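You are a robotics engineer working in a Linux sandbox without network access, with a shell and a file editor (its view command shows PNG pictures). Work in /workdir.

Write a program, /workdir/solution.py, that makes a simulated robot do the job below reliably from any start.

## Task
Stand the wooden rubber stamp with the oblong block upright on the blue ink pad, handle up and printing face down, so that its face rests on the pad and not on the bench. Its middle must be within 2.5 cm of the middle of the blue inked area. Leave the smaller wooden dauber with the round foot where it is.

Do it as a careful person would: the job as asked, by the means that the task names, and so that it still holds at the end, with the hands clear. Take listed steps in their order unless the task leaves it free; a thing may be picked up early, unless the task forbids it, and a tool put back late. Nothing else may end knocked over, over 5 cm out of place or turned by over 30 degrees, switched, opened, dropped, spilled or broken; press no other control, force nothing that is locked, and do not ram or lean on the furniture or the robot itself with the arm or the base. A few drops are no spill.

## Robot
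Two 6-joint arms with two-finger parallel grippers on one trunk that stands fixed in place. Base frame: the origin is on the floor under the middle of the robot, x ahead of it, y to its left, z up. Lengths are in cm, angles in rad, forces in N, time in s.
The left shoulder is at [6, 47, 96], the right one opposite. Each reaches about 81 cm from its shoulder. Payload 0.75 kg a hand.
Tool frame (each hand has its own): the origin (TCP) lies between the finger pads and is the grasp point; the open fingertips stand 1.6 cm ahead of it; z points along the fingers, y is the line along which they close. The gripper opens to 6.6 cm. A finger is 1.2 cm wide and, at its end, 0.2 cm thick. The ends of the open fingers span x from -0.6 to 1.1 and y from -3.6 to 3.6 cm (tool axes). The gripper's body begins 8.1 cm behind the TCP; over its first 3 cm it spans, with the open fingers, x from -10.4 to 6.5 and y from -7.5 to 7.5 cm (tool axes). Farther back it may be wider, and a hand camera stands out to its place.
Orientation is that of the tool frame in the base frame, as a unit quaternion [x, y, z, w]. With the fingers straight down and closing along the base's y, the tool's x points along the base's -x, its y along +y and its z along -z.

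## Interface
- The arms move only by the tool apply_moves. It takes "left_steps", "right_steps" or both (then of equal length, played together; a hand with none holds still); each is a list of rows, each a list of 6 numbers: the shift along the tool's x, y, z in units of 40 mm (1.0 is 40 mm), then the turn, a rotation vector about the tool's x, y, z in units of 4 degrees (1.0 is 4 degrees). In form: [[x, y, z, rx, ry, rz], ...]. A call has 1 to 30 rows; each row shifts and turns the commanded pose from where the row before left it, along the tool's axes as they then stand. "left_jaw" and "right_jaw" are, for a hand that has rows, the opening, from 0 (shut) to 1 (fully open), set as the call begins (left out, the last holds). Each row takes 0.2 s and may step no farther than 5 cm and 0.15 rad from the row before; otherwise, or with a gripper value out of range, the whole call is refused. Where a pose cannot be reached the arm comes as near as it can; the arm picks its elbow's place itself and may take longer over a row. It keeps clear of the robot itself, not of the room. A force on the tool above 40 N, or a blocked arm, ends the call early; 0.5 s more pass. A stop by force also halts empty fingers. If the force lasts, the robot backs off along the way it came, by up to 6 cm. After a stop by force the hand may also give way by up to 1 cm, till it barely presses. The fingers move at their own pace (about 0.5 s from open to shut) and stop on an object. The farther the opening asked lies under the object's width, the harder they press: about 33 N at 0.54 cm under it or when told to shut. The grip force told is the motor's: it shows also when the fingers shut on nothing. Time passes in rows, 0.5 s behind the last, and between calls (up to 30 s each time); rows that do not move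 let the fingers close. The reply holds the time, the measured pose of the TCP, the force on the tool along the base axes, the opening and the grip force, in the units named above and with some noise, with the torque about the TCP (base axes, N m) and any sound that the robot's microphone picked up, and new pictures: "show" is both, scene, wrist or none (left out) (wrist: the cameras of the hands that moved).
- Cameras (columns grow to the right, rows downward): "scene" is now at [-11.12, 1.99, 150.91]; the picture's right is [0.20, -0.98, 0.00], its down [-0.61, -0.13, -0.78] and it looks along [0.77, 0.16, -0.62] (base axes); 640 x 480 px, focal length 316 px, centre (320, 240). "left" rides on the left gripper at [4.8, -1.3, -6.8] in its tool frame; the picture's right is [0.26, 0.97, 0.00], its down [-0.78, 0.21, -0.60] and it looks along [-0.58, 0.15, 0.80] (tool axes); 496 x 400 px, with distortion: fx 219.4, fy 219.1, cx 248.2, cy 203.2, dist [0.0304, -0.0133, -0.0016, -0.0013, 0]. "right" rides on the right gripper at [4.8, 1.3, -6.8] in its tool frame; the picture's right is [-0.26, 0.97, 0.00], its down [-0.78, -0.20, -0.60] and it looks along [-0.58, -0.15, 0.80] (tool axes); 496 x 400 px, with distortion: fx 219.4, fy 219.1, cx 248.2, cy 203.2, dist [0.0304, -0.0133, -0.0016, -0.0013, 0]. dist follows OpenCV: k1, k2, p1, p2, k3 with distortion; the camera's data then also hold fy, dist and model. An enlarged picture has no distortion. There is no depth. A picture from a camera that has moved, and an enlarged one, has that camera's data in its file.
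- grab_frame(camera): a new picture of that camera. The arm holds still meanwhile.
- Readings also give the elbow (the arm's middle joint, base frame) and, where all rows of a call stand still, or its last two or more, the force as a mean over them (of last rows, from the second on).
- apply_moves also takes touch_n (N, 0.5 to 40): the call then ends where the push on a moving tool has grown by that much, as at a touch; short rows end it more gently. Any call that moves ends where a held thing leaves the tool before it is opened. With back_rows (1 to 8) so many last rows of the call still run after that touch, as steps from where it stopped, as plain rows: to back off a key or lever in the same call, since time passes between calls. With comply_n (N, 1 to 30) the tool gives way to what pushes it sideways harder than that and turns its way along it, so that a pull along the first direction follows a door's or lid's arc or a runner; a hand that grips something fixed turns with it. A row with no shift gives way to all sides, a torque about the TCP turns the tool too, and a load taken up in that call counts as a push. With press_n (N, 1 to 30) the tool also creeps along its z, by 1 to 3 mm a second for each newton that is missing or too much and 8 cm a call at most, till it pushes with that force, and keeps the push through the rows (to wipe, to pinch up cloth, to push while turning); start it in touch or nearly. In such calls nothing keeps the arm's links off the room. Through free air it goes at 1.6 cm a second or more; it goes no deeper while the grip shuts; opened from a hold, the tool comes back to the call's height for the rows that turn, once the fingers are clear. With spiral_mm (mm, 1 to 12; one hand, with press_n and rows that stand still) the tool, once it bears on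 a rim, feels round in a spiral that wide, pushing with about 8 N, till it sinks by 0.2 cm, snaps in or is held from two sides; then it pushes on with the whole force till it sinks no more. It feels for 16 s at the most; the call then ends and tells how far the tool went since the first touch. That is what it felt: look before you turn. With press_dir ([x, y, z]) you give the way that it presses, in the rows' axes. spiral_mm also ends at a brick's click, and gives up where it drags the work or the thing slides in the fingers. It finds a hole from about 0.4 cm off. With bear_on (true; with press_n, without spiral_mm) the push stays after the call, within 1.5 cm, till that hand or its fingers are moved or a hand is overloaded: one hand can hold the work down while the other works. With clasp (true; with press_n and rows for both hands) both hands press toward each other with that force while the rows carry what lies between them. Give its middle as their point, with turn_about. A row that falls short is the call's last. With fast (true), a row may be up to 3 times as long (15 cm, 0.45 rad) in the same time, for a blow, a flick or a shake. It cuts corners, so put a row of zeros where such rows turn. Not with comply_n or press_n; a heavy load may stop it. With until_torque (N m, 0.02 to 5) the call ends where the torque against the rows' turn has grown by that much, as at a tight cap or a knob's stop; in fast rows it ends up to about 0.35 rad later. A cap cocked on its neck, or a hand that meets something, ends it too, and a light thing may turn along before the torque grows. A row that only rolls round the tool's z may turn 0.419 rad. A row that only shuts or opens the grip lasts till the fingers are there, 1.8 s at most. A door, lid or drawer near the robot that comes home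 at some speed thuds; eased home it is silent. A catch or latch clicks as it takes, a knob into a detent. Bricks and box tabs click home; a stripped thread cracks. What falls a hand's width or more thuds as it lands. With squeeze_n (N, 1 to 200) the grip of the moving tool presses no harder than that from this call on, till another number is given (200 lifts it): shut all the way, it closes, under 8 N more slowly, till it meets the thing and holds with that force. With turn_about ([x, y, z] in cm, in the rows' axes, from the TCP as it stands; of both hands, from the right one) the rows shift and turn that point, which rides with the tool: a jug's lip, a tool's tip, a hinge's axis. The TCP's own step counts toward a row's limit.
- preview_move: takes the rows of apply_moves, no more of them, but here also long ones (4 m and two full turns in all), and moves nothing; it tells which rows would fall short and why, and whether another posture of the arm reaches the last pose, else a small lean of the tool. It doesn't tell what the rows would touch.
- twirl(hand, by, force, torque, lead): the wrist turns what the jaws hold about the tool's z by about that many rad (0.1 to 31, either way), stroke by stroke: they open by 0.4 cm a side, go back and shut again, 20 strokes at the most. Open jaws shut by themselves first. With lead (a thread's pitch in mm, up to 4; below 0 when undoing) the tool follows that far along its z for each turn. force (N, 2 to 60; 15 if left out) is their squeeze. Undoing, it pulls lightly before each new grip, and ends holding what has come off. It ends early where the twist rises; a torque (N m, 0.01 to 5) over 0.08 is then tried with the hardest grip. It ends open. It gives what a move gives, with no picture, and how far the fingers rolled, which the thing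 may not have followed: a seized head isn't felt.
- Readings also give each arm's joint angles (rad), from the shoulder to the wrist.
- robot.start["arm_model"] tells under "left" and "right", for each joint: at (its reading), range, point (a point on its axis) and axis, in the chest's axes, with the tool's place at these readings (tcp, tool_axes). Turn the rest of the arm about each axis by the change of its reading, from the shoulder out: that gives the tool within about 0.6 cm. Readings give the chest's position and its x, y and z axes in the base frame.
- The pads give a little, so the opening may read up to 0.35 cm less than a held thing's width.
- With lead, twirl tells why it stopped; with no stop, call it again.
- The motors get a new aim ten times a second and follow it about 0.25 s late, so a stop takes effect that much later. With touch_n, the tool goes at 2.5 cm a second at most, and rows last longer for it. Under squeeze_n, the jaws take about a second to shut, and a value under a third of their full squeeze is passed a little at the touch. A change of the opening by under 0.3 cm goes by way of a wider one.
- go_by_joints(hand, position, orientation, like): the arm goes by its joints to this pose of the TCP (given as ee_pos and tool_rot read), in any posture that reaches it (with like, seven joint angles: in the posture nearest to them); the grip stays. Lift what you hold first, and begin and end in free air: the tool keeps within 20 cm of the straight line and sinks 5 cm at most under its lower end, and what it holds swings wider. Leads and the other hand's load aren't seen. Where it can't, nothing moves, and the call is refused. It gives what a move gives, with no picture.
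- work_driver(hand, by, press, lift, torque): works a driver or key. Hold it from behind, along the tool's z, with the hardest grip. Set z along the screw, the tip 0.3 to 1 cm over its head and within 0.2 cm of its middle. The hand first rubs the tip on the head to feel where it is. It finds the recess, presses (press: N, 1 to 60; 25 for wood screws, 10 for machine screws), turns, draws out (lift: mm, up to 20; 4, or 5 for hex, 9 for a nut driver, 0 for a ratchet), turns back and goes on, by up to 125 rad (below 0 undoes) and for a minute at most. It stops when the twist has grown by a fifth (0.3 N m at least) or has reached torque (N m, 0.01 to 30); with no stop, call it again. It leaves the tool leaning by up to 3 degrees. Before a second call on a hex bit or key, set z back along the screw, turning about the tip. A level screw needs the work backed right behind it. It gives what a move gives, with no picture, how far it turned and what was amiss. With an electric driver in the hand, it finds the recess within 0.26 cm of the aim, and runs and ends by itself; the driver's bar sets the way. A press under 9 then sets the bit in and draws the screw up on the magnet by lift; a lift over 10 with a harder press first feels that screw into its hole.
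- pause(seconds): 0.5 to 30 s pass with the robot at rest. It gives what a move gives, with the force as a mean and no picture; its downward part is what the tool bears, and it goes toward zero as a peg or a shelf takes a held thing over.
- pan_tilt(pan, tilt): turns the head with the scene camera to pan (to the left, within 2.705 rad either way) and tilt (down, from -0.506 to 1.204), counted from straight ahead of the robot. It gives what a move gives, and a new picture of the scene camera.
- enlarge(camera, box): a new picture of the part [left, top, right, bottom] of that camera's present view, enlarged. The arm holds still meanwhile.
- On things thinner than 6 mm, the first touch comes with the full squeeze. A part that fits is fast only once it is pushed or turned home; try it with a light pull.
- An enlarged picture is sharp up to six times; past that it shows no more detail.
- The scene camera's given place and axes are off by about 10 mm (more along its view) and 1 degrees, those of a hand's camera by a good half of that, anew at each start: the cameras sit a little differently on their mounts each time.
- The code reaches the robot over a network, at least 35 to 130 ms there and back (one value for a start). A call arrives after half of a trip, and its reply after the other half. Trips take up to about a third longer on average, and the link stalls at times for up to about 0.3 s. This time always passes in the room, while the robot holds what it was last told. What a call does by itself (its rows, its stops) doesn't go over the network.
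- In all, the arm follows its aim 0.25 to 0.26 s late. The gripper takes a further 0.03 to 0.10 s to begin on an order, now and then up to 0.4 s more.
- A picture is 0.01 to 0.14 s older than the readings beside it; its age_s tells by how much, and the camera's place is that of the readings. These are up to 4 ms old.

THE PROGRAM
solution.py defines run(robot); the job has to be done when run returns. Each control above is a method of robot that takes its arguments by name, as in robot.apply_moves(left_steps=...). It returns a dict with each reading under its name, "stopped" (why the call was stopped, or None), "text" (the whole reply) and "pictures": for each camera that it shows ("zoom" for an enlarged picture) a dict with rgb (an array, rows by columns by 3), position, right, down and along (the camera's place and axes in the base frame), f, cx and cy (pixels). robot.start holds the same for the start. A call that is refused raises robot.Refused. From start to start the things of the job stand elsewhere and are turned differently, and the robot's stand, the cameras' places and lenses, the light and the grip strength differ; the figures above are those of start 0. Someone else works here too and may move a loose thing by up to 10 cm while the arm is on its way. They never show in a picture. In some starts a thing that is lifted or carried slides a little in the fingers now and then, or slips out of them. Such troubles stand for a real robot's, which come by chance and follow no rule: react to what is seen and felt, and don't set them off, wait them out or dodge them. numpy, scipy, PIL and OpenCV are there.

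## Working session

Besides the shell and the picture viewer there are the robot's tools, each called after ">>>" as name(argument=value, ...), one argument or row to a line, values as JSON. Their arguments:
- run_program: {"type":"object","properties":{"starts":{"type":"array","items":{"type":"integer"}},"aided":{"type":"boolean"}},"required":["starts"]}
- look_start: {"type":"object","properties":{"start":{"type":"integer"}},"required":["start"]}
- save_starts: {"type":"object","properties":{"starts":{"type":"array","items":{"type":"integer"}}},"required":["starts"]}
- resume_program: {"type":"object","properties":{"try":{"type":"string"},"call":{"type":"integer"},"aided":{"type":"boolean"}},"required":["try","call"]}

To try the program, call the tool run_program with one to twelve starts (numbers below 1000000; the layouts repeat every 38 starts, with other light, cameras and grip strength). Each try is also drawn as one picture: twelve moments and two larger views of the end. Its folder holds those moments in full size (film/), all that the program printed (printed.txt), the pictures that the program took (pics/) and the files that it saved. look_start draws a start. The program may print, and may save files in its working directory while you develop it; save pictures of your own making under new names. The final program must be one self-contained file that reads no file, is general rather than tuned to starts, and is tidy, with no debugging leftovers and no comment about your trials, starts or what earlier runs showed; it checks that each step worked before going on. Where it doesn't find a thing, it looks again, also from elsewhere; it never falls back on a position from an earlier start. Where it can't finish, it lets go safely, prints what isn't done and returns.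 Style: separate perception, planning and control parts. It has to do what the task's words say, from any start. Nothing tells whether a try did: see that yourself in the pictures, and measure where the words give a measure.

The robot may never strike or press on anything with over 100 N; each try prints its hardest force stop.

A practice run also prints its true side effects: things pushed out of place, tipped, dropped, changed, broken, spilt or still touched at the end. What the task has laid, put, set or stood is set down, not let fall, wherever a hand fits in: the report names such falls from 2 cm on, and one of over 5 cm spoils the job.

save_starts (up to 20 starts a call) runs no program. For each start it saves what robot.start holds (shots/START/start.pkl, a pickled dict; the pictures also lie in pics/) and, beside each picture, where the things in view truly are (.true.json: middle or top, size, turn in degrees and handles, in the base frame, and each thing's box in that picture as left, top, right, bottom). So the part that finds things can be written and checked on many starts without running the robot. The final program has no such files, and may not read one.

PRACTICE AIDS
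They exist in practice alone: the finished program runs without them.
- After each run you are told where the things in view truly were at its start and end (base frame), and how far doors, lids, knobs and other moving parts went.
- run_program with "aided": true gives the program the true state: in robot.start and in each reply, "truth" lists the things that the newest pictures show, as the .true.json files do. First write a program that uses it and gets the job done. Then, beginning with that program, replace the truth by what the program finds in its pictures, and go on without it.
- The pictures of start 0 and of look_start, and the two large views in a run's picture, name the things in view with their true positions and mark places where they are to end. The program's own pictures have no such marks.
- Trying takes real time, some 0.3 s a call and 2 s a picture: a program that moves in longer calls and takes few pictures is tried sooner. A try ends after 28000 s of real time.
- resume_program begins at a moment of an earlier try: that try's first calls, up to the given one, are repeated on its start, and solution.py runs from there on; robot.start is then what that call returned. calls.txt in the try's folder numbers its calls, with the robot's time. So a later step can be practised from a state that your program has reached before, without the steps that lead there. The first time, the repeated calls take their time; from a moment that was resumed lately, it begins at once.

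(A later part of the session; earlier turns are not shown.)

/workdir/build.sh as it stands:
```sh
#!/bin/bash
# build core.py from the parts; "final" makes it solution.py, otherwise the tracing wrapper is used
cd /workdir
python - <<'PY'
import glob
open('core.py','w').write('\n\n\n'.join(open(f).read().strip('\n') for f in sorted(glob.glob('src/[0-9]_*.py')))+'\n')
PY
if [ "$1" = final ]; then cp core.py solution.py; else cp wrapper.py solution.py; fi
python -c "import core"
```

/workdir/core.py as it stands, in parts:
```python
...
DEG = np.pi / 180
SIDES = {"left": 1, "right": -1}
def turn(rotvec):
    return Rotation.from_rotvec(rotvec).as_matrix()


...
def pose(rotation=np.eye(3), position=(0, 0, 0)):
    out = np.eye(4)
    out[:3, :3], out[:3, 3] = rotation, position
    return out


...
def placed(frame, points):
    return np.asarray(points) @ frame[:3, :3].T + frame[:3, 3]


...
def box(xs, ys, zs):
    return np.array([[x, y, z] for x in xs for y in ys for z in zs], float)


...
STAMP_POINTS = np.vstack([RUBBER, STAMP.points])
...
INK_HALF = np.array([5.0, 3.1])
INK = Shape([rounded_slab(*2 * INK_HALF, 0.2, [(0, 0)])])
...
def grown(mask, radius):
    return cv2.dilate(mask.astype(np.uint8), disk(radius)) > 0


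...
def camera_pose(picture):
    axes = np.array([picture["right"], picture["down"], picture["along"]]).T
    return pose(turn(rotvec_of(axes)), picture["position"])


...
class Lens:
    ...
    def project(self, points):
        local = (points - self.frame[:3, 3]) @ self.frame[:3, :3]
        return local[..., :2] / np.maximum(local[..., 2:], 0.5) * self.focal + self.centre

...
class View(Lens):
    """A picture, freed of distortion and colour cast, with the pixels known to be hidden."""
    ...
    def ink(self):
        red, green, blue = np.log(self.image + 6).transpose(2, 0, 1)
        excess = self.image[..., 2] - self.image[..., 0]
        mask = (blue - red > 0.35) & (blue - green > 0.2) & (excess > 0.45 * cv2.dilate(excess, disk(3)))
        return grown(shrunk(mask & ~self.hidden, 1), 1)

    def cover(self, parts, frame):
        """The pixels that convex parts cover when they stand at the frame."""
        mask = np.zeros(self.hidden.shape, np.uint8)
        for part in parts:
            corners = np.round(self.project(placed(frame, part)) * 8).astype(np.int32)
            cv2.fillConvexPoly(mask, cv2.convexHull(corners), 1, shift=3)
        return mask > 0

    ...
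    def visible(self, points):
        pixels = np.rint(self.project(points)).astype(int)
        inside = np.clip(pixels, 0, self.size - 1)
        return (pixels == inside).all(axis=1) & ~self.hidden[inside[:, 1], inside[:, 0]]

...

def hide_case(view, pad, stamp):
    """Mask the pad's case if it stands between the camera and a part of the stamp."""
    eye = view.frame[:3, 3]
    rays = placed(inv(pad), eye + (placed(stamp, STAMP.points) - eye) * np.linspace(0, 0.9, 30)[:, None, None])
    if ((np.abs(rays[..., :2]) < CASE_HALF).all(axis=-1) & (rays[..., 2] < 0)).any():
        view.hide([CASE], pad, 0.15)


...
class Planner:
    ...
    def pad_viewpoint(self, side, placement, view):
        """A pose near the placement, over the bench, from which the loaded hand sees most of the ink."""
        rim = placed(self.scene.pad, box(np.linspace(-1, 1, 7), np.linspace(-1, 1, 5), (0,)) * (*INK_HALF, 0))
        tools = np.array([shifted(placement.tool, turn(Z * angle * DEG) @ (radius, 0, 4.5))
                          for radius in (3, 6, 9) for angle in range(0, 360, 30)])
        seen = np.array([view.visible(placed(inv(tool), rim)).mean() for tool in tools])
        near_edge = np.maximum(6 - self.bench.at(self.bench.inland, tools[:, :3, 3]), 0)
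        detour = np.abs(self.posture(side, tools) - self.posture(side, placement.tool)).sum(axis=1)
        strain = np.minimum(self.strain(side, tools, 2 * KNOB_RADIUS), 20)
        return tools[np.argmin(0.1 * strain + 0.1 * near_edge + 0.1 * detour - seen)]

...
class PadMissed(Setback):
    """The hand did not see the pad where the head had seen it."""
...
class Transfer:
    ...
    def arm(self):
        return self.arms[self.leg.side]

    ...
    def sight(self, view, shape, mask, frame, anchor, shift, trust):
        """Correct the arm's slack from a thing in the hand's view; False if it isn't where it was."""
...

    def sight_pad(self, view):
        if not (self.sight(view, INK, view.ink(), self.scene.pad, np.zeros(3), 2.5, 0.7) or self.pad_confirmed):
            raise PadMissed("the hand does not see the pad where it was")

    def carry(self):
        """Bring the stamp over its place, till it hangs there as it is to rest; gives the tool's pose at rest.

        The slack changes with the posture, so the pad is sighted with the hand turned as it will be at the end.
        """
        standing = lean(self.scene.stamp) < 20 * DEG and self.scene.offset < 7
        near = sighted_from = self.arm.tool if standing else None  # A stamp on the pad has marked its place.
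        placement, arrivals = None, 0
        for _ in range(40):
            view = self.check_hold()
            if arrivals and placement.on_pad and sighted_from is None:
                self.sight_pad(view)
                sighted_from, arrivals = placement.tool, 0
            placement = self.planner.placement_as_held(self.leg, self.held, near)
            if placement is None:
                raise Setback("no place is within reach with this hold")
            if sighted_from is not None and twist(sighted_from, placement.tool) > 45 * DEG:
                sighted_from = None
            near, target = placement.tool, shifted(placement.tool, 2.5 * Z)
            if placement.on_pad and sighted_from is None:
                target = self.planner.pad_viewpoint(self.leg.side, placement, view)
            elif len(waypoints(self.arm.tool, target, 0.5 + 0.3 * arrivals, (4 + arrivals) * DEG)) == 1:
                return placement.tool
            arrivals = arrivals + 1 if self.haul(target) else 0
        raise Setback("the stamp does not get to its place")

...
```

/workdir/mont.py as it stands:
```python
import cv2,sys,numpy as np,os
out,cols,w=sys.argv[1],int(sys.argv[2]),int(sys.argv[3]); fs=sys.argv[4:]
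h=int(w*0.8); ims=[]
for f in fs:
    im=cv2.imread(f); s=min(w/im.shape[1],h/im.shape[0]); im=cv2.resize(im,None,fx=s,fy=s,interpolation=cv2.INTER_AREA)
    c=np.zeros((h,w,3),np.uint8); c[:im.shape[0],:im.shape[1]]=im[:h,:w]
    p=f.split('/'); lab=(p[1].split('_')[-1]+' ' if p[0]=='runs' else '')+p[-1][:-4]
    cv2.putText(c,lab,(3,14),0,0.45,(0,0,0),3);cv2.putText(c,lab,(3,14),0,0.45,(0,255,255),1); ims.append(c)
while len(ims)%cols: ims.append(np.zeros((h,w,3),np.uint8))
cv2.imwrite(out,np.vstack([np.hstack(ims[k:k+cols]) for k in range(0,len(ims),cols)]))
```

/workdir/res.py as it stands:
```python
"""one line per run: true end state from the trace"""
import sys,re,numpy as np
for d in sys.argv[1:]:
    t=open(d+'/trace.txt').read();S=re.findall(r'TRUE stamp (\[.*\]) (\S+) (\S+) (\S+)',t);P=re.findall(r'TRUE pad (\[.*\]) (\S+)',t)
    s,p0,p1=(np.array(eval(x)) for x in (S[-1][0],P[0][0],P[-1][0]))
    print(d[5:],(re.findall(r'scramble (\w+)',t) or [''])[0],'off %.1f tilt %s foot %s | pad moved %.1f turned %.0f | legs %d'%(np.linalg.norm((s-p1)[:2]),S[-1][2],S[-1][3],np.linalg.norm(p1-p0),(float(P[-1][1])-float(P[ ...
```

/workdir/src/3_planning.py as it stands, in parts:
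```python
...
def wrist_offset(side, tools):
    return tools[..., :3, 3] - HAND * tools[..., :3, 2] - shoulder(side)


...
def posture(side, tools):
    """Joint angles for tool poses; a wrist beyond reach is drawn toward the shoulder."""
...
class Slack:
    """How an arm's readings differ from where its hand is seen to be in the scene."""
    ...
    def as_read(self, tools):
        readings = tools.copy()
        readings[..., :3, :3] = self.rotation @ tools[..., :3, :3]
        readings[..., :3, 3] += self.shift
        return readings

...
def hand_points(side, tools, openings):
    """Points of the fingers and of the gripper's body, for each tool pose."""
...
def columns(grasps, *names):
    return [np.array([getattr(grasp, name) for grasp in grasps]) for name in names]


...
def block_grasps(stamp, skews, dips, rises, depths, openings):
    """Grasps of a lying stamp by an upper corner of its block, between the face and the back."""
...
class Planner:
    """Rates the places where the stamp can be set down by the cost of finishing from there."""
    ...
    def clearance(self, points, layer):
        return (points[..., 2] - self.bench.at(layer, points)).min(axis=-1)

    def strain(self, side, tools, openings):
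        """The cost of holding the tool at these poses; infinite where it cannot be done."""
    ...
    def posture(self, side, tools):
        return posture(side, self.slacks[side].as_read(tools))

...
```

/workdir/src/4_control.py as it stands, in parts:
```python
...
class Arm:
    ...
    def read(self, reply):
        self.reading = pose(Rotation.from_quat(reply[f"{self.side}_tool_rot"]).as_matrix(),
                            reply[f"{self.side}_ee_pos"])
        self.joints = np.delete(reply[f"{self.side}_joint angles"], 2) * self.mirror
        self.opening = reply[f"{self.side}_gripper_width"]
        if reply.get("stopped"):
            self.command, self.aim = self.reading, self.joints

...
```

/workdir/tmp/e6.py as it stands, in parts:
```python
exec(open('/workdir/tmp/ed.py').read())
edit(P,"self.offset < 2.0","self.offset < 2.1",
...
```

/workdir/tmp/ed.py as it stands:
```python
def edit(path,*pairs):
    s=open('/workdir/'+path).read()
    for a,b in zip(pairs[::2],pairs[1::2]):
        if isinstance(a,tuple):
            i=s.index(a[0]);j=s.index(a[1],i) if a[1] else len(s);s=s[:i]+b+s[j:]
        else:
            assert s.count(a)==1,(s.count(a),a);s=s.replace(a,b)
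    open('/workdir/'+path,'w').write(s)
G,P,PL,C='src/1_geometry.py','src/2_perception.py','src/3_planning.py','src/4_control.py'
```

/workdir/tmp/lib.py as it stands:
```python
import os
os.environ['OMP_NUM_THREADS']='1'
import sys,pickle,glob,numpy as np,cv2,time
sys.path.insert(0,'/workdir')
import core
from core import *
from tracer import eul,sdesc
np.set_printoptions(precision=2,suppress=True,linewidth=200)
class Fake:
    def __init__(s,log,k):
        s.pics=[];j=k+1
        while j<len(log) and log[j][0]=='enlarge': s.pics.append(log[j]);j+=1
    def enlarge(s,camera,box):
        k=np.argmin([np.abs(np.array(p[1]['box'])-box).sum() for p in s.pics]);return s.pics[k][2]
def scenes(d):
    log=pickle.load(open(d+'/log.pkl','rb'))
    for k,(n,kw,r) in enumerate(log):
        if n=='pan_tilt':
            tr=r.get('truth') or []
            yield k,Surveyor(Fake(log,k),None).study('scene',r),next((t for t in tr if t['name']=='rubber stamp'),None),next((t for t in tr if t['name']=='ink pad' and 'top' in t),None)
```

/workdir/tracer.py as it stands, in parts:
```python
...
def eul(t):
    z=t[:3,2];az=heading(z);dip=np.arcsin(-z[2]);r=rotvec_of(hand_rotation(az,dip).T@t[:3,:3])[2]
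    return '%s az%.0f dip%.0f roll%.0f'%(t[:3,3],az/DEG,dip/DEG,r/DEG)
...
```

>>> run_program(
  starts=[237,268],
  aided=true,
)

```text
start 237: the program ran to its end; ended at 183 s after 116 calls; force stops 2, the hardest at 40 N; side effects: none; picture: runs/029_start237/film.png
truly, at the start (base frame, cm): rubber stamp middle [62.0, 2.3, 86.6], turned 0.0 degrees; ink pad top [67.3, 11.9, 86.4], turned 85.0 degrees
truly, at the end (base frame, cm): rubber stamp middle [66.5, 10.4, 90.3], turned 72.0 degrees; ink pad top [67.3, 11.9, 86.4], turned 85.0 degrees
truly, parts that move: pulse button slides from 0 (shut) to 4 (open) mm: -0 at the start, -0 to -0 on the way, -0 at the end; press ram slides from 0 (shut) to 45 (open) mm: -0 at the start, -0 to -0 on the way, -0 at the end; demagnetizer switch turns from 0 (shut) to 60 (open) degrees: 0 at the start, 0 to 0 on the way, 0 at the end
Starting over: the stamp is not where it was.
Starting over: the hand does not see the pad where it was.
Done: the stamp stands on the pad, 1.4 cm from the middle of the ink.

start 268: the program ran to its end; ended at 89 s after 57 calls; force stops 0; side effects: none; picture: runs/029_start268/film.png
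truly, at the start (base frame, cm): rubber stamp middle [54.3, 11.6, 87.1], turned -8.0 degrees; ink pad top [62.4, 12.0, 86.4], turned 66.0 degrees; surface plate middle [56.4, -6.0, 86.5], turned -90.0 degrees; ink pad middle [59.1, 13.5, 85.8], turned 66.0 degrees
truly, at the end (base frame, cm): rubber stamp middle [62.3, 12.1, 90.3], turned -123.0 degrees; ink pad top [62.4, 12.0, 86.4], turned 66.0 degrees
Done: the stamp stands on the pad, 0.2 cm from the middle of the ink.
```

```bash
cd /workdir && grep -vE '^      #|err |planner' runs/029_start237/trace.txt | cut -c1-150 | grep -E 'LEG|pad|held|placement|PRINT|slack|touched|STAMP|-- ' | sed -n 10,75p; ls runs/029_start237/ov_*p.jpg; python mont.py tmp/m.jpg 2 600 runs/029_start237/ov_*p.jpg
```

```text
  -- break_off
  -- let_go
  pad match 0.980 [68.82 10.88 83.7 ] yaw 85
  STAMP match 0.907 mid [58.79 -2.74 83.92] yaw -2 tilt 90 roll -0
  LEG left knob cost 1.7 (grasp 0.7) open 5.2 [58.8  -0.22 84.43] az-72 dip42 roll-0 -> PAD [68.36 11.04 90.12] az-31 dip45 roll151 [0.8s]
  -- hover
    slack [-1.5  -0.47  1.32] [ 2.22 -0.18  0.51]
  LEG left knob cost 1.7 (grasp 0.7) open 5.2 [58.8  -0.22 84.43] az-72 dip42 roll-0 -> PAD [68.36 11.04 90.12] az-31 dip45 roll151 [0.8s]
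  -- approach
    slack [-1.73 -0.19  1.82] [2.18 0.57 0.71]
    slack [-1.85 -0.18  1.95] [2.21 0.79 0.8 ]
    slack [-1.97 -0.05  2.05] [2.21 0.79 0.8 ]
  -- take
  -- carry
    held#45 match 0.954 pinch [0.27 0.16 0.32] twist [0.17 0.25 0.28]
    placement PAD cost 0.4 [68.45 11.12 89.9 ] az-32 dip45 roll151; stamp mid [68.82 10.88 87.6 ] yaw -100 tilt 0 roll -0
    held#47 match 0.967 pinch [0.43 0.11 1.14] twist [-1.64 96.34 31.13]
    track#47 pad match 0.985 at [ 1.34 -8.   10.4 ] jump [ 1.15  0.92 -0.41] twist [-1.84  5.74  0.69]
    slack [-2.12 -0.44  2.88] [ 0.88 -3.24  1.01]
    placement PAD cost 3.5 [68.22 11.55 90.72] az-61 dip24 roll14; stamp mid [68.82 10.88 87.6 ] yaw -5 tilt 0 roll -0
    held#49 match 0.953 pinch [0.27 0.11 1.22] twist [ 0.07 -0.14 -0.05]
    track#49 pad match 0.000 at [ 6.03 -5.4  12.57] jump [0. 0. 0.] twist [0. 0. 0.]
PRINT Starting over: the hand does not see the pad where it was.
  -- break_off
  -- set_down
    touched at -1.07
  -- let_go
  pad match 0.978 [68.78 10.87 83.73] yaw 85
  STAMP match 0.922 mid [64.27 28.79 86.24] yaw -168 tilt 0 roll -0
  LEG left knob cost 1.2 (grasp 0.7) open 5.2 [64.26 28.85 88.89] az-79 dip46 roll0 -> PAD [68.72 10.9  90.29] az-22 dip46 roll0 [0.7s]
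  -- hover
    slack [-1.69 -0.73  1.69] [6.65 1.66 2.28]
  LEG left knob cost 1.8 (grasp 1.1) open 5.2 [64.25 28.9  88.88] az-79 dip38 roll-0 -> PAD [68.67 10.92 90.28] az-22 dip38 roll0 [0.4s]
  -- approach
    slack [-1.82 -0.45  1.56] [7.02 2.17 1.89]
    slack [-1.89 -0.38  1.57] [7.22 2.29 1.78]
    slack [-1.96 -0.22  1.63] [7.22 2.29 1.78]
  -- take
  -- carry
    held#86 match 0.970 pinch [0.2  0.08 0.07] twist [0.03 0.04 0.08]
    placement PAD cost 0.5 [68.81 10.78 90.13] az-21 dip38 roll-0; stamp mid [68.78 10.87 87.63] yaw -110 tilt 0 roll -0
    held#89 match 0.974 pinch [0.27 0.16 0.32] twist [  0.23 -11.     1.24]
    track#89 pad match 0.933 at [3.46 2.53 8.2 ] jump [-2.34 -2.21 -1.31] twist [ 2.15 -2.92 -3.66]
    slack [-2.45 -2.01  4.26] [3.76 1.37 2.23]
    placement PAD cost 2.8 [68.69 10.85 90.49] az-21 dip42 roll-0; stamp mid [69.07 10.89 87.78] yaw -111 tilt 7 roll -0
    held#91 match 0.970 pinch [0.27 0.16 0.31] twist [-0.08  0.04  0.01]
    placement PAD cost 2.5 [68.69 10.85 90.48] az-21 dip42 roll-0; stamp mid [69.07 10.89 87.79] yaw -111 tilt 7 roll -0
  -- set_down
    touched at -1.15
  -- let_go
  pad match 0.950 [68.6  10.82 83.88] yaw 85
  STAMP match 0.915 mid [68.13  9.5  87.79] yaw 65 tilt 0 roll -0
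PRINT Done: the stamp stands on the pad, 1.4 cm from the middle of the ink.
runs/029_start237/ov_047p.jpg
runs/029_start237/ov_049p.jpg
runs/029_start237/ov_089p.jpg
```

View /workdir/tmp/m.jpg

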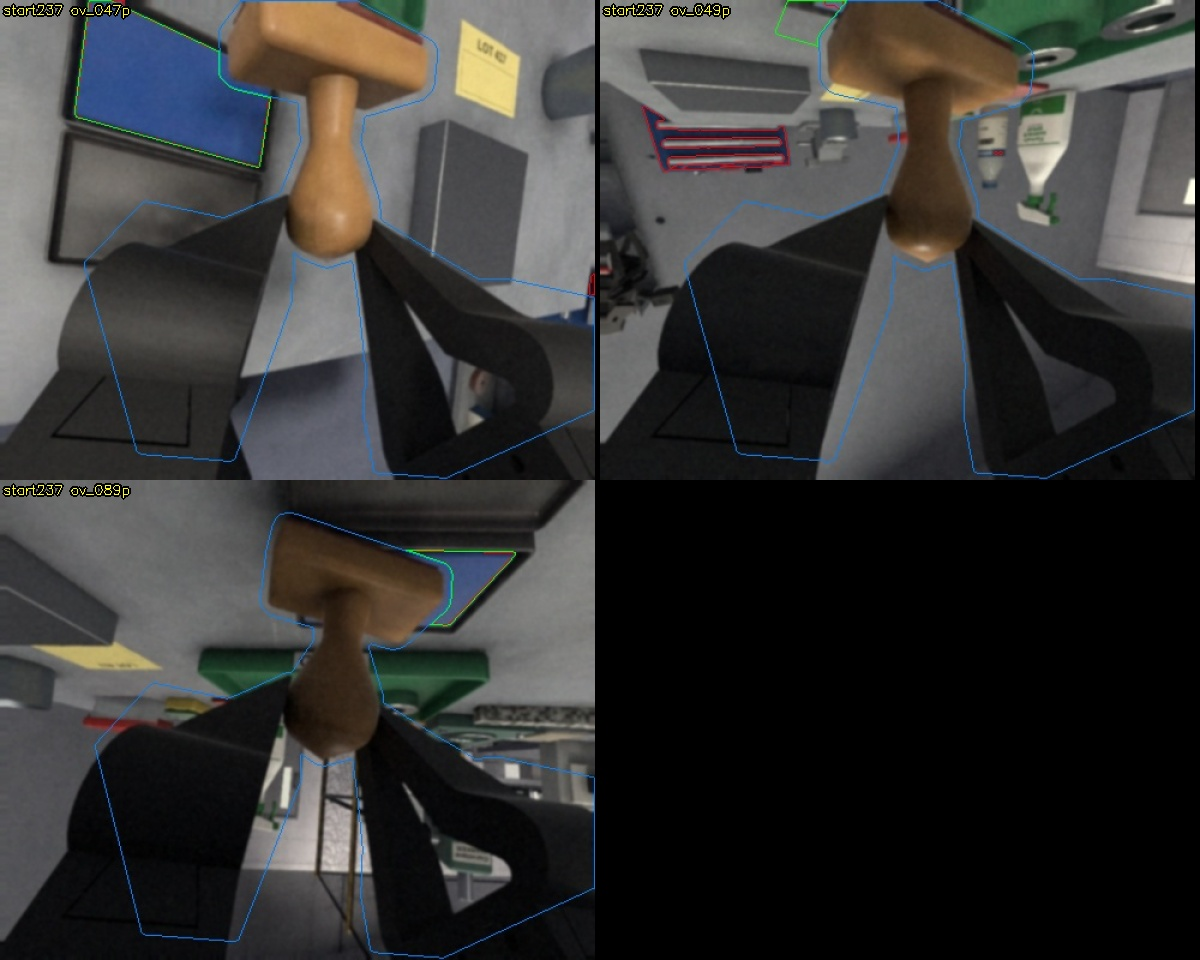

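```bash
cd /workdir && cat > tmp/padshare.py <<'EOF'
exec(open('/workdir/tmp/lib.py').read())
import re
rows=[]
for f in sorted(glob.glob('runs/01[2-9]*/trace.txt')+glob.glob('runs/0[2-9]*/trace.txt')):
    t=open(f).read();d=f[:-10]
    if 'scramble' in t: continue
    log=None
    pos=0
    for m in re.finditer(r'track#(\d+) pad match (\S+).*\n\s+slack \[(.*?)\]',t):
        rest=t[m.end():];seg=rest.split('-- let_go')[0]
        if 'PRINT' in seg or re.search(r'track#\d+ pad',seg) or 'placement relay' in seg: continue
        upto=t[:m.end()+len(seg)]
        s0=np.array(re.findall(r'slack \[(.*?)\]',t[:m.start()])[-1].split(),float);s1=np.array(m[3].split(),float)
        S=np.array(eval(re.findall(r'TRUE stamp (\[.*\])',upto)[-1]));Pp,yaw=re.findall(r'TRUE pad (\[.*\]) (\S+)',upto)[-1];Pp=np.array(eval(Pp))
        est=np.array(re.findall(r'  pad match 0\.[6-9]\S+ \[(.*?)\]',upto)[-1].split(),float);aim=np.array(re.findall(r'stamp mid \[(.*?)\]',upto)[-1].split(),float)
        e=(S-Pp-(aim-est))[:2];td=float(re.findall(r'touched at (\S+)',seg)[0])
        log=log or pickle.load(open(d+'/log.pkl','rb'))
        n,kw,r=log[int(m[1])];pic=r['pictures'][kw['camera']];v=View(pic,camera_pose(pic))
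        pad=pose(turn(Z*float(yaw)*DEG),Pp);full=cv2.contourArea(cv2.convexHull(v.project(placed(pad,INK.points)).astype(np.float32)))
        share=(v.ink()&grown(v.cover(INK.parts,pad),50)).sum()/full
        rows.append((share,d[5:],norm(e),norm(e-(s1-s0)[:2]),td,td+(s1-s0)[2]))
rows.sort()
for r in rows[:22]: print('%.2f %-14s with %.1f without %.1f | z with %.1f without %.1f'%r)
A=np.array([[r[0],*r[2:]] for r in rows])
for lo,hi in((0,.3),(.3,.45),(.45,.6),(.6,.8),(.8,2)):
    B=A[(A[:,0]>=lo)&(A[:,0]<hi)]
    if len(B): print(lo,hi,len(B),'mean',B[:,1:3].mean(0),'max',B[:,1:3].max(0),'z std',B[:,3:].std(0))
EOF
python tmp/padshare.py
```

```text
0.01 014_start52    with 1.3 without 0.4 | z with 0.4 without -1.7
0.21 029_start237   with 1.9 without 0.7 | z with -1.1 without 1.5
0.24 022_start146   with 0.8 without 1.0 | z with -0.4 without -0.8
0.31 014_start33    with 0.7 without 0.7 | z with -0.2 without -0.2
0.36 026_start219   with 1.1 without 2.1 | z with -1.4 without -1.7
0.40 021_start130   with 0.1 without 1.4 | z with 1.6 without 0.1
0.40 022_start145   with 0.9 without 0.2 | z with 0.5 without 0.4
0.44 024_start145   with 0.4 without 0.5 | z with -0.3 without -0.6
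0.45 027_start232   with 0.1 without 0.6 | z with 0.3 without 0.2
0.53 013_start26    with 0.2 without 0.3 | z with -0.3 without -0.5
0.56 026_start214   with 0.4 without 0.6 | z with -0.2 without -0.8
0.57 014_start40    with 0.4 without 1.4 | z with 0.1 without -0.7
0.57 022_start130   with 0.1 without 1.0 | z with -0.4 without -2.0
0.58 025_start205   with 0.5 without 0.4 | z with -0.7 without -0.5
0.59 021_start146   with 0.3 without 1.1 | z with 0.2 without 0.1
0.59 012_start13    with 0.2 without 0.6 | z with 0.5 without -1.0
0.61 012_start3     with 0.5 without 0.5 | z with 0.6 without 0.3
0.62 025_start204   with 0.9 without 0.7 | z with -0.9 without -0.9
0.63 027_start231   with 0.6 without 0.4 | z with -0.3 without -0.5
0.63 029_start268   with 0.1 without 1.0 | z with -0.4 without -0.9
0.63 021_start173   with 0.4 without 0.8 | z with -0.2 without -1.1
0.63 027_start235   with 1.2 without 1.2 | z with -0.8 without -0.1
0 0.3 3 mean [1.31 0.67] max [1.87 1.  ] z std [0.62 1.33]
0.3 0.45 5 mean [0.67 0.99] max [1.14 2.15] z std [0.98 0.73]
0.45 0.6 8 mean [0.28 0.74] max [0.5  1.36] z std [0.36 0.65]
0.6 0.8 27 mean [0.63 0.96] max [1.2  2.46] z std [0.39 0.64]
0.8 2 55 mean [0.45 0.6 ] max [1.7  1.47] z std [0.39 0.62]
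```

```bash
cd /workdir && python - <<'EOF'
exec(open('/workdir/tmp/ed.py').read())
edit(P,'''def hide_case(''','''def ink_in_view(view, pad):
    """The share of the ink that the view would show of a pad at this pose."""
    grid = box(np.linspace(-1, 1, 7), np.linspace(-1, 1, 5), (0,)) * (*INK_HALF, 0)
    return view.visible(placed(pad, grid)).mean()


def hide_case(''')
edit(PL,
'''        rim = placed(self.scene.pad, box(np.linspace(-1, 1, 7), np.linspace(-1, 1, 5), (0,)) * (*INK_HALF, 0))
''','',
'[view.visible(placed(inv(tool), rim)).mean() for tool in tools]','[ink_in_view(view, inv(tool) @ self.scene.pad) for tool in tools]')
edit(C,('    def sight_pad(','    def carry(self)'),
'''    def sight_pad(self, view):
        """Correct the slack from the ink, unless too little of it is in view to tell its distance."""
        if ink_in_view(view, inv(self.arm.tool) @ self.scene.pad) < 0.33:
            return
        self.pad_confirmed |= self.sight(view, INK, view.ink(), self.scene.pad, np.zeros(3), 2.5, 0.7)
        if not self.pad_confirmed:
            raise PadMissed("the hand does not see the pad where it was")

''')
EOF
./build.sh && awk 'length>120' core.py
```

```text
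(no output)
```

>>> run_program(
  starts=[237,300,301,302,303,304,305,306,307,308,309,310],
  aided=true,
)

```text
start 237: the program ran to its end; ended at 87 s after 64 calls; force stops 0; side effects: none; picture: runs/030_start237/film.png
truly, at the start (base frame, cm): rubber stamp middle [62.0, 2.3, 86.6], turned 0.0 degrees; ink pad top [67.3, 11.9, 86.4], turned 85.0 degrees
truly, at the end (base frame, cm): rubber stamp middle [66.6, 11.9, 90.3], turned -98.0 degrees; ink pad top [67.0, 12.0, 86.4], turned 84.0 degrees
truly, parts that move: pulse button slides from 0 (shut) to 4 (open) mm: -0 at the start, -0 to -0 on the way, -0 at the end
Done: the stamp stands on the pad, 0.1 cm from the middle of the ink.

start 300: the program ran to its end; ended at 82 s after 54 calls; force stops 0; side effects: none; picture: runs/030_start300/film.png
truly, at the start (base frame, cm): rubber stamp middle [56.2, 11.2, 87.4], turned -5.0 degrees; ink pad top [59.4, 16.5, 86.4], turned 30.0 degrees; surface plate middle [57.8, -6.0, 86.5], turned -90.0 degrees; ink pad middle [57.6, 19.6, 85.8], turned 30.0 degrees
truly, at the end (base frame, cm): rubber stamp middle [59.2, 16.6, 90.3], turned -140.0 degrees; ink pad top [59.4, 16.5, 86.4], turned 30.0 degrees
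Done: the stamp stands on the pad, 0.3 cm from the middle of the ink.

start 301: the program ran to its end; ended at 89 s after 63 calls; force stops 0; side effects: none; picture: runs/030_start301/film.png
truly, at the start (base frame, cm): rubber stamp middle [57.9, -6.0, 86.6], turned 0.0 degrees; ink pad top [60.6, 18.1, 86.4], turned -155.0 degrees; ink pad middle [62.1, 14.8, 85.8], turned -155.0 degrees; surface plate middle [58.9, -26.0, 86.5], turned -90.0 degrees
truly, at the end (base frame, cm): rubber stamp middle [60.7, 18.9, 90.3], turned -144.0 degrees; ink pad top [60.6, 18.1, 86.4], turned -155.0 degrees; surface plate middle [58.9, -26.0, 86.5], turned -90.0 degrees
Done: the stamp stands on the pad, 1.0 cm from the middle of the ink.

start 302: the program ran to its end; ended at 77 s after 55 calls; force stops 0; side effects: none; picture: runs/030_start302/film.png
truly, at the start (base frame, cm): rubber stamp middle [62.0, 7.2, 86.6], turned 0.0 degrees; ink pad top [60.3, 18.3, 86.4], turned 81.0 degrees; ink pad middle [56.7, 18.9, 85.8], turned 81.0 degrees
truly, at the end (base frame, cm): rubber stamp middle [60.5, 18.2, 90.3], turned -74.0 degrees; ink pad top [60.3, 18.3, 86.4], turned 81.0 degrees
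Done: the stamp stands on the pad, 0.4 cm from the middle of the ink.

start 303: the program ran to its end; ended at 317 s after 225 calls; force stops 24, the hardest at 40 N; side effects: none; picture: runs/030_start303/film.png
truly, at the start (base frame, cm): rubber stamp middle [67.0, -3.3, 86.6], turned 0.0 degrees; ink pad top [66.2, 18.3, 86.4], turned 153.0 degrees
truly, at the end (base frame, cm): rubber stamp middle [75.1, -0.9, 86.6], turned 2.0 degrees; ink pad top [66.2, 18.3, 86.4], turned 153.0 degrees
Starting over: the stamp is not where it was.
Starting over: the hand does not get to the stamp.
Starting over: the hand does not get to the stamp.
Starting over: the hand does not get to the stamp.
Starting over: the hand does not get to the stamp.
Starting over: the hand does not get to the stamp.
Starting over: the hand does not get to the stamp.
Not done: the stamp could not be stood on the middle of the ink pad.

start 304: the program ran to its end; ended at 76 s after 56 calls; force stops 0; side effects: none; picture: runs/030_start304/film.png
truly, at the start (base frame, cm): rubber stamp middle [62.0, 10.8, 86.6], turned 0.0 degrees; ink pad top [56.4, 34.5, 86.4], turned -143.0 degrees; ink pad middle [58.6, 31.6, 85.8], turned -143.0 degrees
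truly, at the end (base frame, cm): rubber stamp middle [56.0, 34.5, 90.3], turned 51.0 degrees; ink pad top [56.4, 34.5, 86.4], turned -143.0 degrees; ink pad middle [58.6, 31.6, 85.8], turned -143.0 degrees
truly, parts that move: pulse button slides from 0 (shut) to 4 (open) mm: -0 at the start, -0 to -0 on the way, -0 at the end
Done: the stamp stands on the pad, 0.3 cm from the middle of the ink.

start 305: the program ran to its end; ended at 107 s after 63 calls; force stops 0; side effects: none; picture: runs/030_start305/film.png
truly, at the start (base frame, cm): rubber stamp middle [58.6, -2.3, 88.0], turned 63.0 degrees; ink pad top [59.0, -3.5, 86.4], turned 95.0 degrees; ink pad middle [55.4, -3.8, 85.8], turned 95.0 degrees; surface plate middle [63.0, -22.2, 86.5], turned -90.0 degrees
truly, at the end (base frame, cm): rubber stamp middle [58.9, -3.5, 90.3], turned -61.0 degrees; ink pad top [59.0, -3.5, 86.4], turned 95.0 degrees; surface plate middle [63.0, -22.2, 86.5], turned -90.0 degrees
Done: the stamp stands on the pad, 0.2 cm from the middle of the ink.

start 306: the program ran to its end; ended at 84 s after 57 calls; force stops 0; side effects: none; picture: runs/030_start306/film.png
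truly, at the start (base frame, cm): rubber stamp middle [54.3, 11.6, 87.1], turned -8.0 degrees; ink pad top [62.4, 12.0, 86.4], turned 66.0 degrees; surface plate middle [56.4, -6.0, 86.5], turned -90.0 degrees; ink pad middle [59.2, 13.5, 85.8], turned 66.0 degrees
truly, at the end (base frame, cm): rubber stamp middle [62.0, 12.2, 90.3], turned -125.0 degrees; ink pad top [62.3, 12.1, 86.4], turned 66.0 degrees
Done: the stamp stands on the pad, 0.2 cm from the middle of the ink.

start 307: the program ran to its end; ended at 81 s after 56 calls; force stops 0; side effects: none; picture: runs/030_start307/film.png
truly, at the start (base frame, cm): rubber stamp middle [61.2, 6.1, 86.6], turned 18.0 degrees; ink pad top [68.4, 17.5, 86.4], turned 174.0 degrees
truly, at the end (base frame, cm): rubber stamp middle [67.9, 17.3, 90.3], turned -100.0 degrees; ink pad top [68.0, 17.4, 86.4], turned 175.0 degrees
truly, parts that move: pulse button slides from 0 (shut) to 4 (open) mm: -0 at the start, -0 to -0 on the way, -0 at the end
Done: the stamp stands on the pad, 0.1 cm from the middle of the ink.

start 308: the program ran to its end; ended at 144 s after 94 calls; force stops 0; side effects: none; picture: runs/030_start308/film.png
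truly, at the start (base frame, cm): rubber stamp middle [62.0, -7.2, 86.6], turned 0.0 degrees; ink pad top [58.3, 15.6, 86.4], turned -147.0 degrees; ink pad middle [60.3, 12.6, 85.8], turned -147.0 degrees
truly, at the end (base frame, cm): rubber stamp middle [58.2, 16.1, 90.3], turned -146.0 degrees; ink pad top [58.3, 15.6, 86.4], turned -147.0 degrees; surface plate middle [63.0, -27.2, 86.5], turned -90.0 degrees
truly, parts that move: demagnetizer switch turns from 0 (shut) to 60 (open) degrees: 0 at the start, 0 to 0 on the way, 0 at the end
Done: the stamp stands on the pad, 0.6 cm from the middle of the ink.

start 309: the program ran to its end; ended at 80 s after 58 calls; force stops 0; side effects: none; picture: runs/030_start309/film.png
truly, at the start (base frame, cm): rubber stamp middle [57.9, 3.6, 87.5], turned 0.0 degrees; ink pad top [59.5, 10.8, 86.4], turned 90.0 degrees; ink pad middle [55.9, 10.8, 85.8], turned 90.0 degrees; surface plate middle [59.0, -16.0, 86.5], turned -90.0 degrees
truly, at the end (base frame, cm): rubber stamp middle [59.5, 11.1, 90.3], turned -103.0 degrees; ink pad top [59.5, 10.8, 86.4], turned 90.0 degrees
Done: the stamp stands on the pad, 0.4 cm from the middle of the ink.

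start 310: the program ran to its end; ended at 123 s after 85 calls; force stops 0; side effects: none; picture: runs/030_start310/film.png
truly, at the start (base frame, cm): rubber stamp middle [57.0, 14.1, 86.6], turned 0.0 degrees; ink pad top [63.4, 26.2, 86.4], turned 9.0 degrees; ink pad middle [62.8, 29.8, 85.8], turned 9.0 degrees
truly, at the end (base frame, cm): rubber stamp middle [63.2, 26.7, 90.3], turned -160.0 degrees; ink pad top [63.4, 26.2, 86.4], turned 9.0 degrees; ink pad middle [62.8, 29.8, 85.8], turned 9.0 degrees
Starting over: stopped in row 9 (left hand): the held thing left the tool; the commanded pose is now the measured one.
Done: the stamp stands on the pad, 0.7 cm from the middle of the ink.
```

```bash
cd /workdir; python res.py runs/030_*
```

```text
030_start237  off 0.4 tilt 0 foot 86.4 | pad moved 0.3 turned -1 | legs 1 []
030_start300  off 0.2 tilt 0 foot 86.4 | pad moved 0.0 turned 0 | legs 1 []
030_start301  off 0.8 tilt 0 foot 86.4 | pad moved 0.0 turned 0 | legs 1 []
030_start302  off 0.2 tilt 0 foot 86.4 | pad moved 0.0 turned 0 | legs 1 []
030_start303  off 21.2 tilt 89 foot 84.9 | pad moved 0.0 turned 0 | legs 0 ['the stamp is not where it ', 'the hand does not get to t', 'the hand does not get to t', 'the hand does not get to t', 'the hand does not get to t', 'the hand does not get to t', 'the hand does not get to t']
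030_start304  off 0.4 tilt 0 foot 86.4 | pad moved 0.0 turned 0 | legs 1 []
030_start305  off 0.1 tilt 0 foot 86.4 | pad moved 0.0 turned 0 | legs 1 []
030_start306  off 0.3 tilt 0 foot 86.4 | pad moved 0.1 turned 0 | legs 1 []
030_start307  off 0.1 tilt 0 foot 86.4 | pad moved 0.4 turned 1 | legs 1 []
030_start308  off 0.5 tilt 0 foot 86.4 | pad moved 0.0 turned 0 | legs 2 []
030_start309  off 0.3 tilt 0 foot 86.4 | pad moved 0.0 turned 0 | legs 1 []
030_start310  off 0.5 tilt 0 foot 86.4 | pad moved 0.0 turned 0 | legs 2 ['stopped in row 9 (left han']
```

```bash
cd /workdir && grep -vE 'planner' runs/030_start303/trace.txt | cut -c1-165 | grep -vE 'ANCHOR|err ' | sed -n 14,125p
```

```text
  -- hover
      #18 t28.8 r rows28 p[56.12, -8.15, 95.28] F[-14 -17   0] w4.20/0 
    track#19 stamp match 0.881 at [-1.93  4.92 15.98] jump [ 0.34 -0.44  3.23] twist [-4.6  -2.01  0.09]
    slack [ 2.23 -1.35 -3.08] [ 2.69 -1.36  2.65]
  LEG right block cost 7.3 (grasp 0.3) open 4.2 [63.77 -7.34 88.67] az5 dip42 roll0 -> relay [61.16 -6.68 88.68] az15 dip42 roll0 [0.6s]
  -- approach
      #20 t30.9 r rows4 p[56.14, -8.08, 95.33] F[-12 -14   1] w4.20/0 
      #21 t34.9 r rows17 p[63.66, -8.82, 89.53] F[-21 -15   2] w4.20/0 
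      TRUE stamp [75.1, -0.9, 86.6] 2.0 89 84.9
    track#22 stamp match 0.443 at [-4.74  5.99  9.89] jump [-4.34  0.91  2.83] twist [-5.01  0.44 -1.18]
PRINT Starting over: the stamp is not where it was.
  -- break_off
  -- let_go
      #23 t36.4 r rows4 p[63.69, -8.8, 89.57] F[-18 -15   3] w4.20/0 
      #24 t37.9 r rows5 p[63.89, -8.66, 90.06] F[11 10 -6] w4.20/0 
      #25 t39.5 r rows5 p[63.95, -8.56, 91.93] F[ 4  3 -8] w4.20/0 
      #26 t41.6 r rows8 p[61.07, -8.96, 99.02] F[20 19 -2] w4.20/0 
      #27 t47.4 r rows26 p[35.63, -47.98, 110.87] F[13  1  7] w6.59/0 
  pad match 0.974 [65.42 17.59 87.92] yaw 154
  STAMP match 0.882 mid [74.77 -1.82 88.15] yaw 3 tilt 90 roll 0
  LEG none
  LEG none
  LEG right block cost 26.8 (grasp 2.8) open 4.2 [71.86 -5.24 89.8 ] az23 dip42 roll-0 -> relay [59.99 -4.37 89.8 ] az45 dip42 roll-0 [0.5s]
  -- hover
      #33 t60.0 r rows28 p[67.12, -9.61, 94.13] F[-24 -16  -1] w4.20/0 
    track#34 stamp match 0.888 at [-1.76  5.61 14.97] jump [-0.03  1.19 -0.23] twist [2.27 0.3  1.6 ]
    slack [ 1.22  0.12 -2.83] [ 2.37 -1.21  0.44]
  LEG none
  -- approach
      #35 t62.1 r rows4 p[67.15, -9.42, 94.22] F[-12  -8   2] w4.20/0 
      #36 t65.3 r rows12 p[69.35, -6.92, 90.82] F[-27 -19  -2] w4.20/0 
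    track#37 stamp match 0.911 at [-2.17  4.36 10.36] jump [-0.33  0.06 -0.  ] twist [-0.08  0.39 -0.45]
    slack [ 1.46  0.25 -2.51] [ 2.16 -1.09  0.62]
      #38 t66.9 r rows5 p[69.17, -7.34, 90.28] F[14 10  1] w4.20/0 
    track#39 stamp match 0.913 at [-2.98  4.93 10.28] jump [0.02 0.07 0.17] twist [-1.33  1.22 -0.05]
    slack [ 1.73  0.25 -2.57] [ 2.32 -0.37  1.14]
      #40 t69.0 r rows6 p[69.2, -7.86, 89.64] F[-14  -8  -7] w4.20/0 
    track#41 stamp match 0.885 at [-4.01  5.32 10.03] jump [-0.05  0.15  0.06] twist [-0.17  0.18 -0.3 ]
    slack [ 1.78  0.4  -2.54] [ 2.24 -0.31  1.31]
      #42 t71.3 r rows8 p[69.03, -7.36, 90.08] F[-8 -6 -7] w4.20/0 
    track#43 stamp match 0.901 at [-3.52  4.71 10.42] jump [ 0.05 -0.04  0.05] twist [-0.52  0.2  -0.42]
    slack [ 1.89  0.32 -2.59] [ 2.22 -0.22  1.64]
PRINT Starting over: the hand does not get to the stamp.
  -- break_off
  -- let_go
      #44 t72.8 r rows4 p[69.06, -7.32, 90.19] F[-1 -1 -6] w4.20/0 
      #45 t74.5 r rows5 p[69.14, -7.26, 91.69] F[ 4  1 -8] w4.20/0 
      #46 t75.6 r rows4 p[69.11, -7.24, 91.56] F[-11  -7  -2] w4.20/0 ['stops so far: 1, the hardest at 40 N', 'stopped in row 3 (right hand): the force on the tool 
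      #48 t77.3 r rows2 p[69.14, -7.21, 91.93] F[ 0  0 -8] w4.20/0 ['stops so far: 1, the hardest at 40 N']
      #49 t78.5 r rows3 p[69.21, -7.21, 92.04] F[ 5  3 -7] w4.20/0 ['stops so far: 1, the hardest at 40 N']
      #50 t79.6 r rows8 p[68.7, -7.41, 93.47] F[-31 -19  -3] w4.20/0 ['stops so far: 2, the hardest at 40 N', 'stopped in row 3 (right hand): the force on the tool p
      #52 t82.1 r rows6 p[66.38, -8.5, 98.11] F[25 17  0] w4.20/0 ['stops so far: 2, the hardest at 40 N']
      #53 t88.1 r rows27 p[35.55, -47.93, 110.8] F[12  0  5] w6.59/0 ['stops so far: 2, the hardest at 40 N']
  pad match 0.974 [65.53 17.63 87.83] yaw 154
  STAMP match 0.884 mid [74.9  -1.82 88.06] yaw 3 tilt 90 roll -0
  LEG none
  LEG none
  LEG right block cost 28.6 (grasp 5.5) open 4.2 [71.7  -5.47 89.92] az28 dip38 roll-0 -> relay [60.45 -6.87 89.91] az15 dip38 roll0 [0.5s]
  -- hover
      #59 t100.0 r rows28 p[66.57, -8.97, 94.54] F[-14 -10   1] w4.20/0 ['stops so far: 2, the hardest at 40 N']
    track#60 stamp match 0.831 at [-0.74  3.8  15.87] jump [ 0.32 -0.14 -0.34] twist [ 1.71 -0.66  0.47]
    slack [ 1.18  0.24 -2.73] [ 2.   -0.91  0.32]
  LEG none
  -- approach
      #61 t102.0 r rows4 p[66.58, -8.94, 94.56] F[-13  -8   2] w4.20/0 ['stops so far: 2, the hardest at 40 N']
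      #62 t105.0 r rows12 p[70.09, -6.67, 90.75] F[-27 -19   2] w4.20/0 ['stops so far: 2, the hardest at 40 N']
    track#63 stamp match 0.909 at [-1.53  3.9  10.05] jump [-0.35  0.16 -0.09] twist [-0.48  0.3  -0.18]
    slack [ 1.31  0.42 -2.37] [ 2.   -0.75  0.57]
      #64 t106.3 r rows3 p[70.17, -6.65, 90.9] F[-12  -9   0] w4.20/0 ['stops so far: 2, the hardest at 40 N']
    track#65 stamp match 0.919 at [-1.28  3.92 10.04] jump [ 0.04  0.01 -0.06] twist [-0.4   0.24  0.07]
    slack [ 1.29  0.37 -2.36] [ 2.07 -0.57  0.7 ]
      #66 t107.5 r rows3 p[69.91, -7.03, 90.0] F[ 2  2 -3] w4.20/0 ['stops so far: 2, the hardest at 40 N']
    track#67 stamp match 0.900 at [-2.63  4.2   9.83] jump [-0.08  0.06  0.11] twist [-0.61  0.11 -0.06]
    slack [ 1.45  0.43 -2.38] [ 2.2  -0.45  0.96]
      #68 t109.2 r rows5 p[70.12, -6.75, 90.18] F[11  8 -5] w4.20/0 ['stops so far: 2, the hardest at 40 N']
    track#69 stamp match 0.911 at [-1.99  3.91  9.76] jump [ 0.05 -0.   -0.07] twist [-0.09  0.37  0.03]
    slack [ 1.4   0.39 -2.34] [ 2.15 -0.27  0.99]
      #70 t111.3 r rows7 p[70.34, -6.87, 88.65] F[-17 -11   4] w4.20/0 ['stops so far: 2, the hardest at 40 N']
    track#71 stamp match 0.845 at [-3.35  4.24  8.86] jump [-0.17  0.12  0.18] twist [-0.7   1.25 -0.05]
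    slack [ 1.66  0.58 -2.22] [2.09 0.02 1.12]
      #72 t113.4 r rows7 p[70.4, -6.66, 89.23] F[17 10 -3] w4.20/0 ['stops so far: 2, the hardest at 40 N']
    track#73 stamp match 0.865 at [-2.61  4.    9.07] jump [ 0.16  0.   -0.08] twist [-0.37  0.42 -0.01]
    slack [ 1.56  0.49 -2.27] [2.09 0.12 1.19]
      #74 t115.3 r rows6 p[70.26, -6.72, 88.76] F[-1 -2  3] w4.20/0 ['stops so far: 2, the hardest at 40 N']
    track#75 stamp match 0.853 at [-3.23  4.    8.92] jump [-0.06  0.03  0.03] twist [-0.7   0.87 -0.16]
    slack [ 1.68  0.52 -2.18] [2.06 0.32 1.34]
      #76 t117.2 r rows6 p[70.16, -6.7, 88.46] F[-2 -2 -6] w4.20/0 ['stops so far: 2, the hardest at 40 N']
    track#77 stamp match 0.835 at [-3.63  3.92  8.93] jump [0.04 0.07 0.13] twist [-0.64  0.83 -0.24]
    slack [ 1.81  0.58 -2.23] [2.01 0.51 1.5 ]
PRINT Starting over: the hand does not get to the stamp.
  -- break_off
  -- let_go
      #78 t118.7 r rows4 p[70.18, -6.72, 88.58] F[-1  1 -6] w4.20/0 ['stops so far: 2, the hardest at 40 N']
      #79 t120.7 r rows5 p[70.34, -6.62, 90.74] F[-8 -5  0] w4.20/0 ['stops so far: 3, the hardest at 40 N', 'stopped in row 5 (right hand): the force on the tool pa
      #81 t122.8 r rows2 p[70.25, -6.64, 90.75] F[-6 -3 -1] w4.20/0 ['stops so far: 4, the hardest at 40 N', 'stopped in row 2 (right hand): the force on the tool pa
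      #83 t124.5 r rows2 p[70.24, -6.72, 90.6] F[-22 -14   1] w4.20/0 ['stops so far: 4, the hardest at 40 N']
      #84 t125.6 r rows7 p[69.76, -6.95, 90.76] F[-29 -18  -1] w4.20/0 ['stops so far: 5, the hardest at 40 N', 'stopped in row 3 (right hand): the force on the tool
      #86 t127.4 r rows7 p[69.26, -7.08, 90.9] F[-32 -20  -3] w4.20/0 ['stops so far: 6, the hardest at 40 N', 'stopped in row 3 (right hand): the force on the tool 
      #88 t129.2 r rows6 p[68.86, -7.4, 90.77] F[-32 -20  -2] w4.20/0 ['stops so far: 7, the hardest at 40 N', 'stopped in row 3 (right hand): the force on the tool 
      #90 t131.1 r rows5 p[68.37, -7.73, 91.42] F[-31 -19  -2] w4.20/0 ['stops so far: 8, the hardest at 40 N', 'stopped in row 3 (right hand): the force on the tool
      #92 t133.2 r rows4 p[67.35, -8.3, 96.66] F[31 20  0] w4.20/0 ['stops so far: 8, the hardest at 40 N']
      #93 t139.2 r rows27 p[35.55, -47.95, 110.93] F[12  0  7] w6.59/0 ['stops so far: 8, the hardest at 40 N']
  pad match 0.973 [65.51 17.62 87.84] yaw 154
  STAMP match 0.882 mid [74.91 -1.82 88.06] yaw 3 tilt 90 roll 0
  LEG none
  LEG none
  LEG right block cost 28.6 (grasp 2.4) open 4.2 [71.95 -5.26 89.26] az23 dip38 roll-0 -> relay [60.76 -6.79 89.28] az15 dip38 roll0 [0.6s]
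  -- hover
      #99 t151.9 r rows29 p[66.52, -7.62, 94.68] F[-24 -18  -1] w4.20/0 ['stops so far: 8, the hardest at 40 N']
    track#100 stamp match 0.894 at [-0.24  3.34 15.18] jump [ 0.47 -0.69 -0.26] twist [ 1.58 -2.28  0.08]
    slack [ 1.14 -0.06 -2.8 ] [ 2.08 -1.43  0.41]
  LEG none
```

```bash
cd /workdir && cat > tmp/t303.py <<'EOF'
exec(open('/workdir/tmp/lib.py').read())
g=scenes('runs/030_start303');next(g);k,sc,ts,tp=next(g)
b=sc.bench
im=cv2.applyColorMap(np.clip((b.heights-b.level)*70,0,255).astype(np.uint8),cv2.COLORMAP_VIRIDIS)
for p in placed(sc.stamp,STAMP_POINTS):
    c=np.rint((p[:2]-b.CORNER)/b.CELL).astype(int);im[c[0],c[1]]=(0,0,255)
cv2.imwrite('tmp/map.jpg',im[::-1,::-1])
sl={s:Slack() for s in SIDES}
for s in sl.values(): s.shift=np.array([1.5,0.4,-2.4]);s.doubt=6;s.rotation=turn(np.array([2.1,-0.4,0.9])*DEG)
pl=Planner(sc,sl)
for side in SIDES:
  for dip in (23,26,29,32,35,38,42):
    G=block_grasps(sc.stamp,range(-45,46,5),(dip,),(1.3,),(1.3,),(4.2,))
    T=sc.stamp@columns(G,'tool')[0];R=norm(wrist_offset(side,sl[side].as_read(T)),axis=-1);j=np.argmin(R)
    f,bd=hand_points(side,T[j],4.2)
    print(side,eul(T[j]),'reach %.1f'%R[j],'joints',pl.posture(side,T[j]),'tips %.1f body %.1f flat %.1f'%(pl.clearance(f,b.heights),pl.clearance(bd,b.heights),bd[:,2].min()-b.level),pl.strain(side,T[j:j+1],4.2))
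EOF
python tmp/t303.py; python mont.py tmp/m.jpg 3 560 runs/030_start303/ov_032.jpg tmp/map.jpg runs/030_start303/ov_075.jpg
```

```text
left [71.5  -4.31 90.03] az-37 dip23 roll0 reach 65.9 joints [-0.66  1.25  0.45  0.12  0.29 -0.09] tips 2.2 body 0.6 flat 0.6 [inf]
left [71.52 -4.33 90.09] az-37 dip26 roll0 reach 66.4 joints [-0.66  1.24  0.45  0.1   0.36 -0.07] tips 2.2 body 1.1 flat 1.1 [inf]
left [71.55 -4.35 90.14] az-37 dip29 roll0 reach 66.9 joints [-0.66  1.22  0.45  0.09  0.42 -0.06] tips 2.2 body 1.7 flat 1.7 [inf]
left [71.58 -4.38 90.2 ] az-37 dip32 roll-0 reach 67.5 joints [-0.66  1.21  0.45  0.08  0.49 -0.05] tips 2.2 body 2.3 flat 2.3 [inf]
left [71.62 -4.4  90.25] az-37 dip35 roll-0 reach 68.2 joints [-0.66  1.2   0.45  0.07  0.55 -0.05] tips 2.2 body 2.9 flat 2.9 [inf]
left [71.65 -4.43 90.31] az-37 dip38 roll0 reach 68.9 joints [-0.66  1.18  0.45  0.07  0.62 -0.04] tips 2.2 body 3.4 flat 3.4 [inf]
left [71.7  -4.47 90.37] az-37 dip42 roll-0 reach 70.0 joints [-0.66  1.17  0.45  0.06  0.7  -0.04] tips 2.2 body 4.1 flat 4.1 [inf]
right [71.44 -5.64 90.03] az33 dip23 roll-0 reach 60.3 joints [ 0.55  1.27  0.45  0.2   0.24 -0.19] tips 2.2 body 0.6 flat 0.6 [inf]
right [71.47 -5.62 90.09] az33 dip26 roll-0 reach 60.8 joints [ 0.55  1.25  0.45  0.16  0.3  -0.14] tips 2.2 body 1.1 flat 1.1 [inf]
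right [71.5  -5.6  90.14] az33 dip29 roll-0 reach 61.3 joints [ 0.55  1.23  0.45  0.13  0.37 -0.12] tips 2.2 body 1.7 flat 1.7 [inf]
right [71.53 -5.58 90.2 ] az33 dip32 roll-0 reach 61.8 joints [ 0.55  1.22  0.45  0.11  0.44 -0.1 ] tips 2.2 body 2.3 flat 2.3 [inf]
right [71.57 -5.56 90.25] az33 dip35 roll-0 reach 62.5 joints [ 0.55  1.2   0.45  0.1   0.51 -0.09] tips 2.2 body 2.8 flat 2.9 [inf]
right [71.61 -5.53 90.31] az33 dip38 roll-0 reach 63.2 joints [ 0.55  1.19  0.45  0.09  0.57 -0.08] tips 2.2 body 3.2 flat 3.4 [13.32]
right [71.66 -5.5  90.37] az33 dip42 roll-0 reach 64.2 joints [ 0.55  1.17  0.45  0.08  0.66 -0.07] tips 2.2 body 3.7 flat 4.1 [16.51]
```

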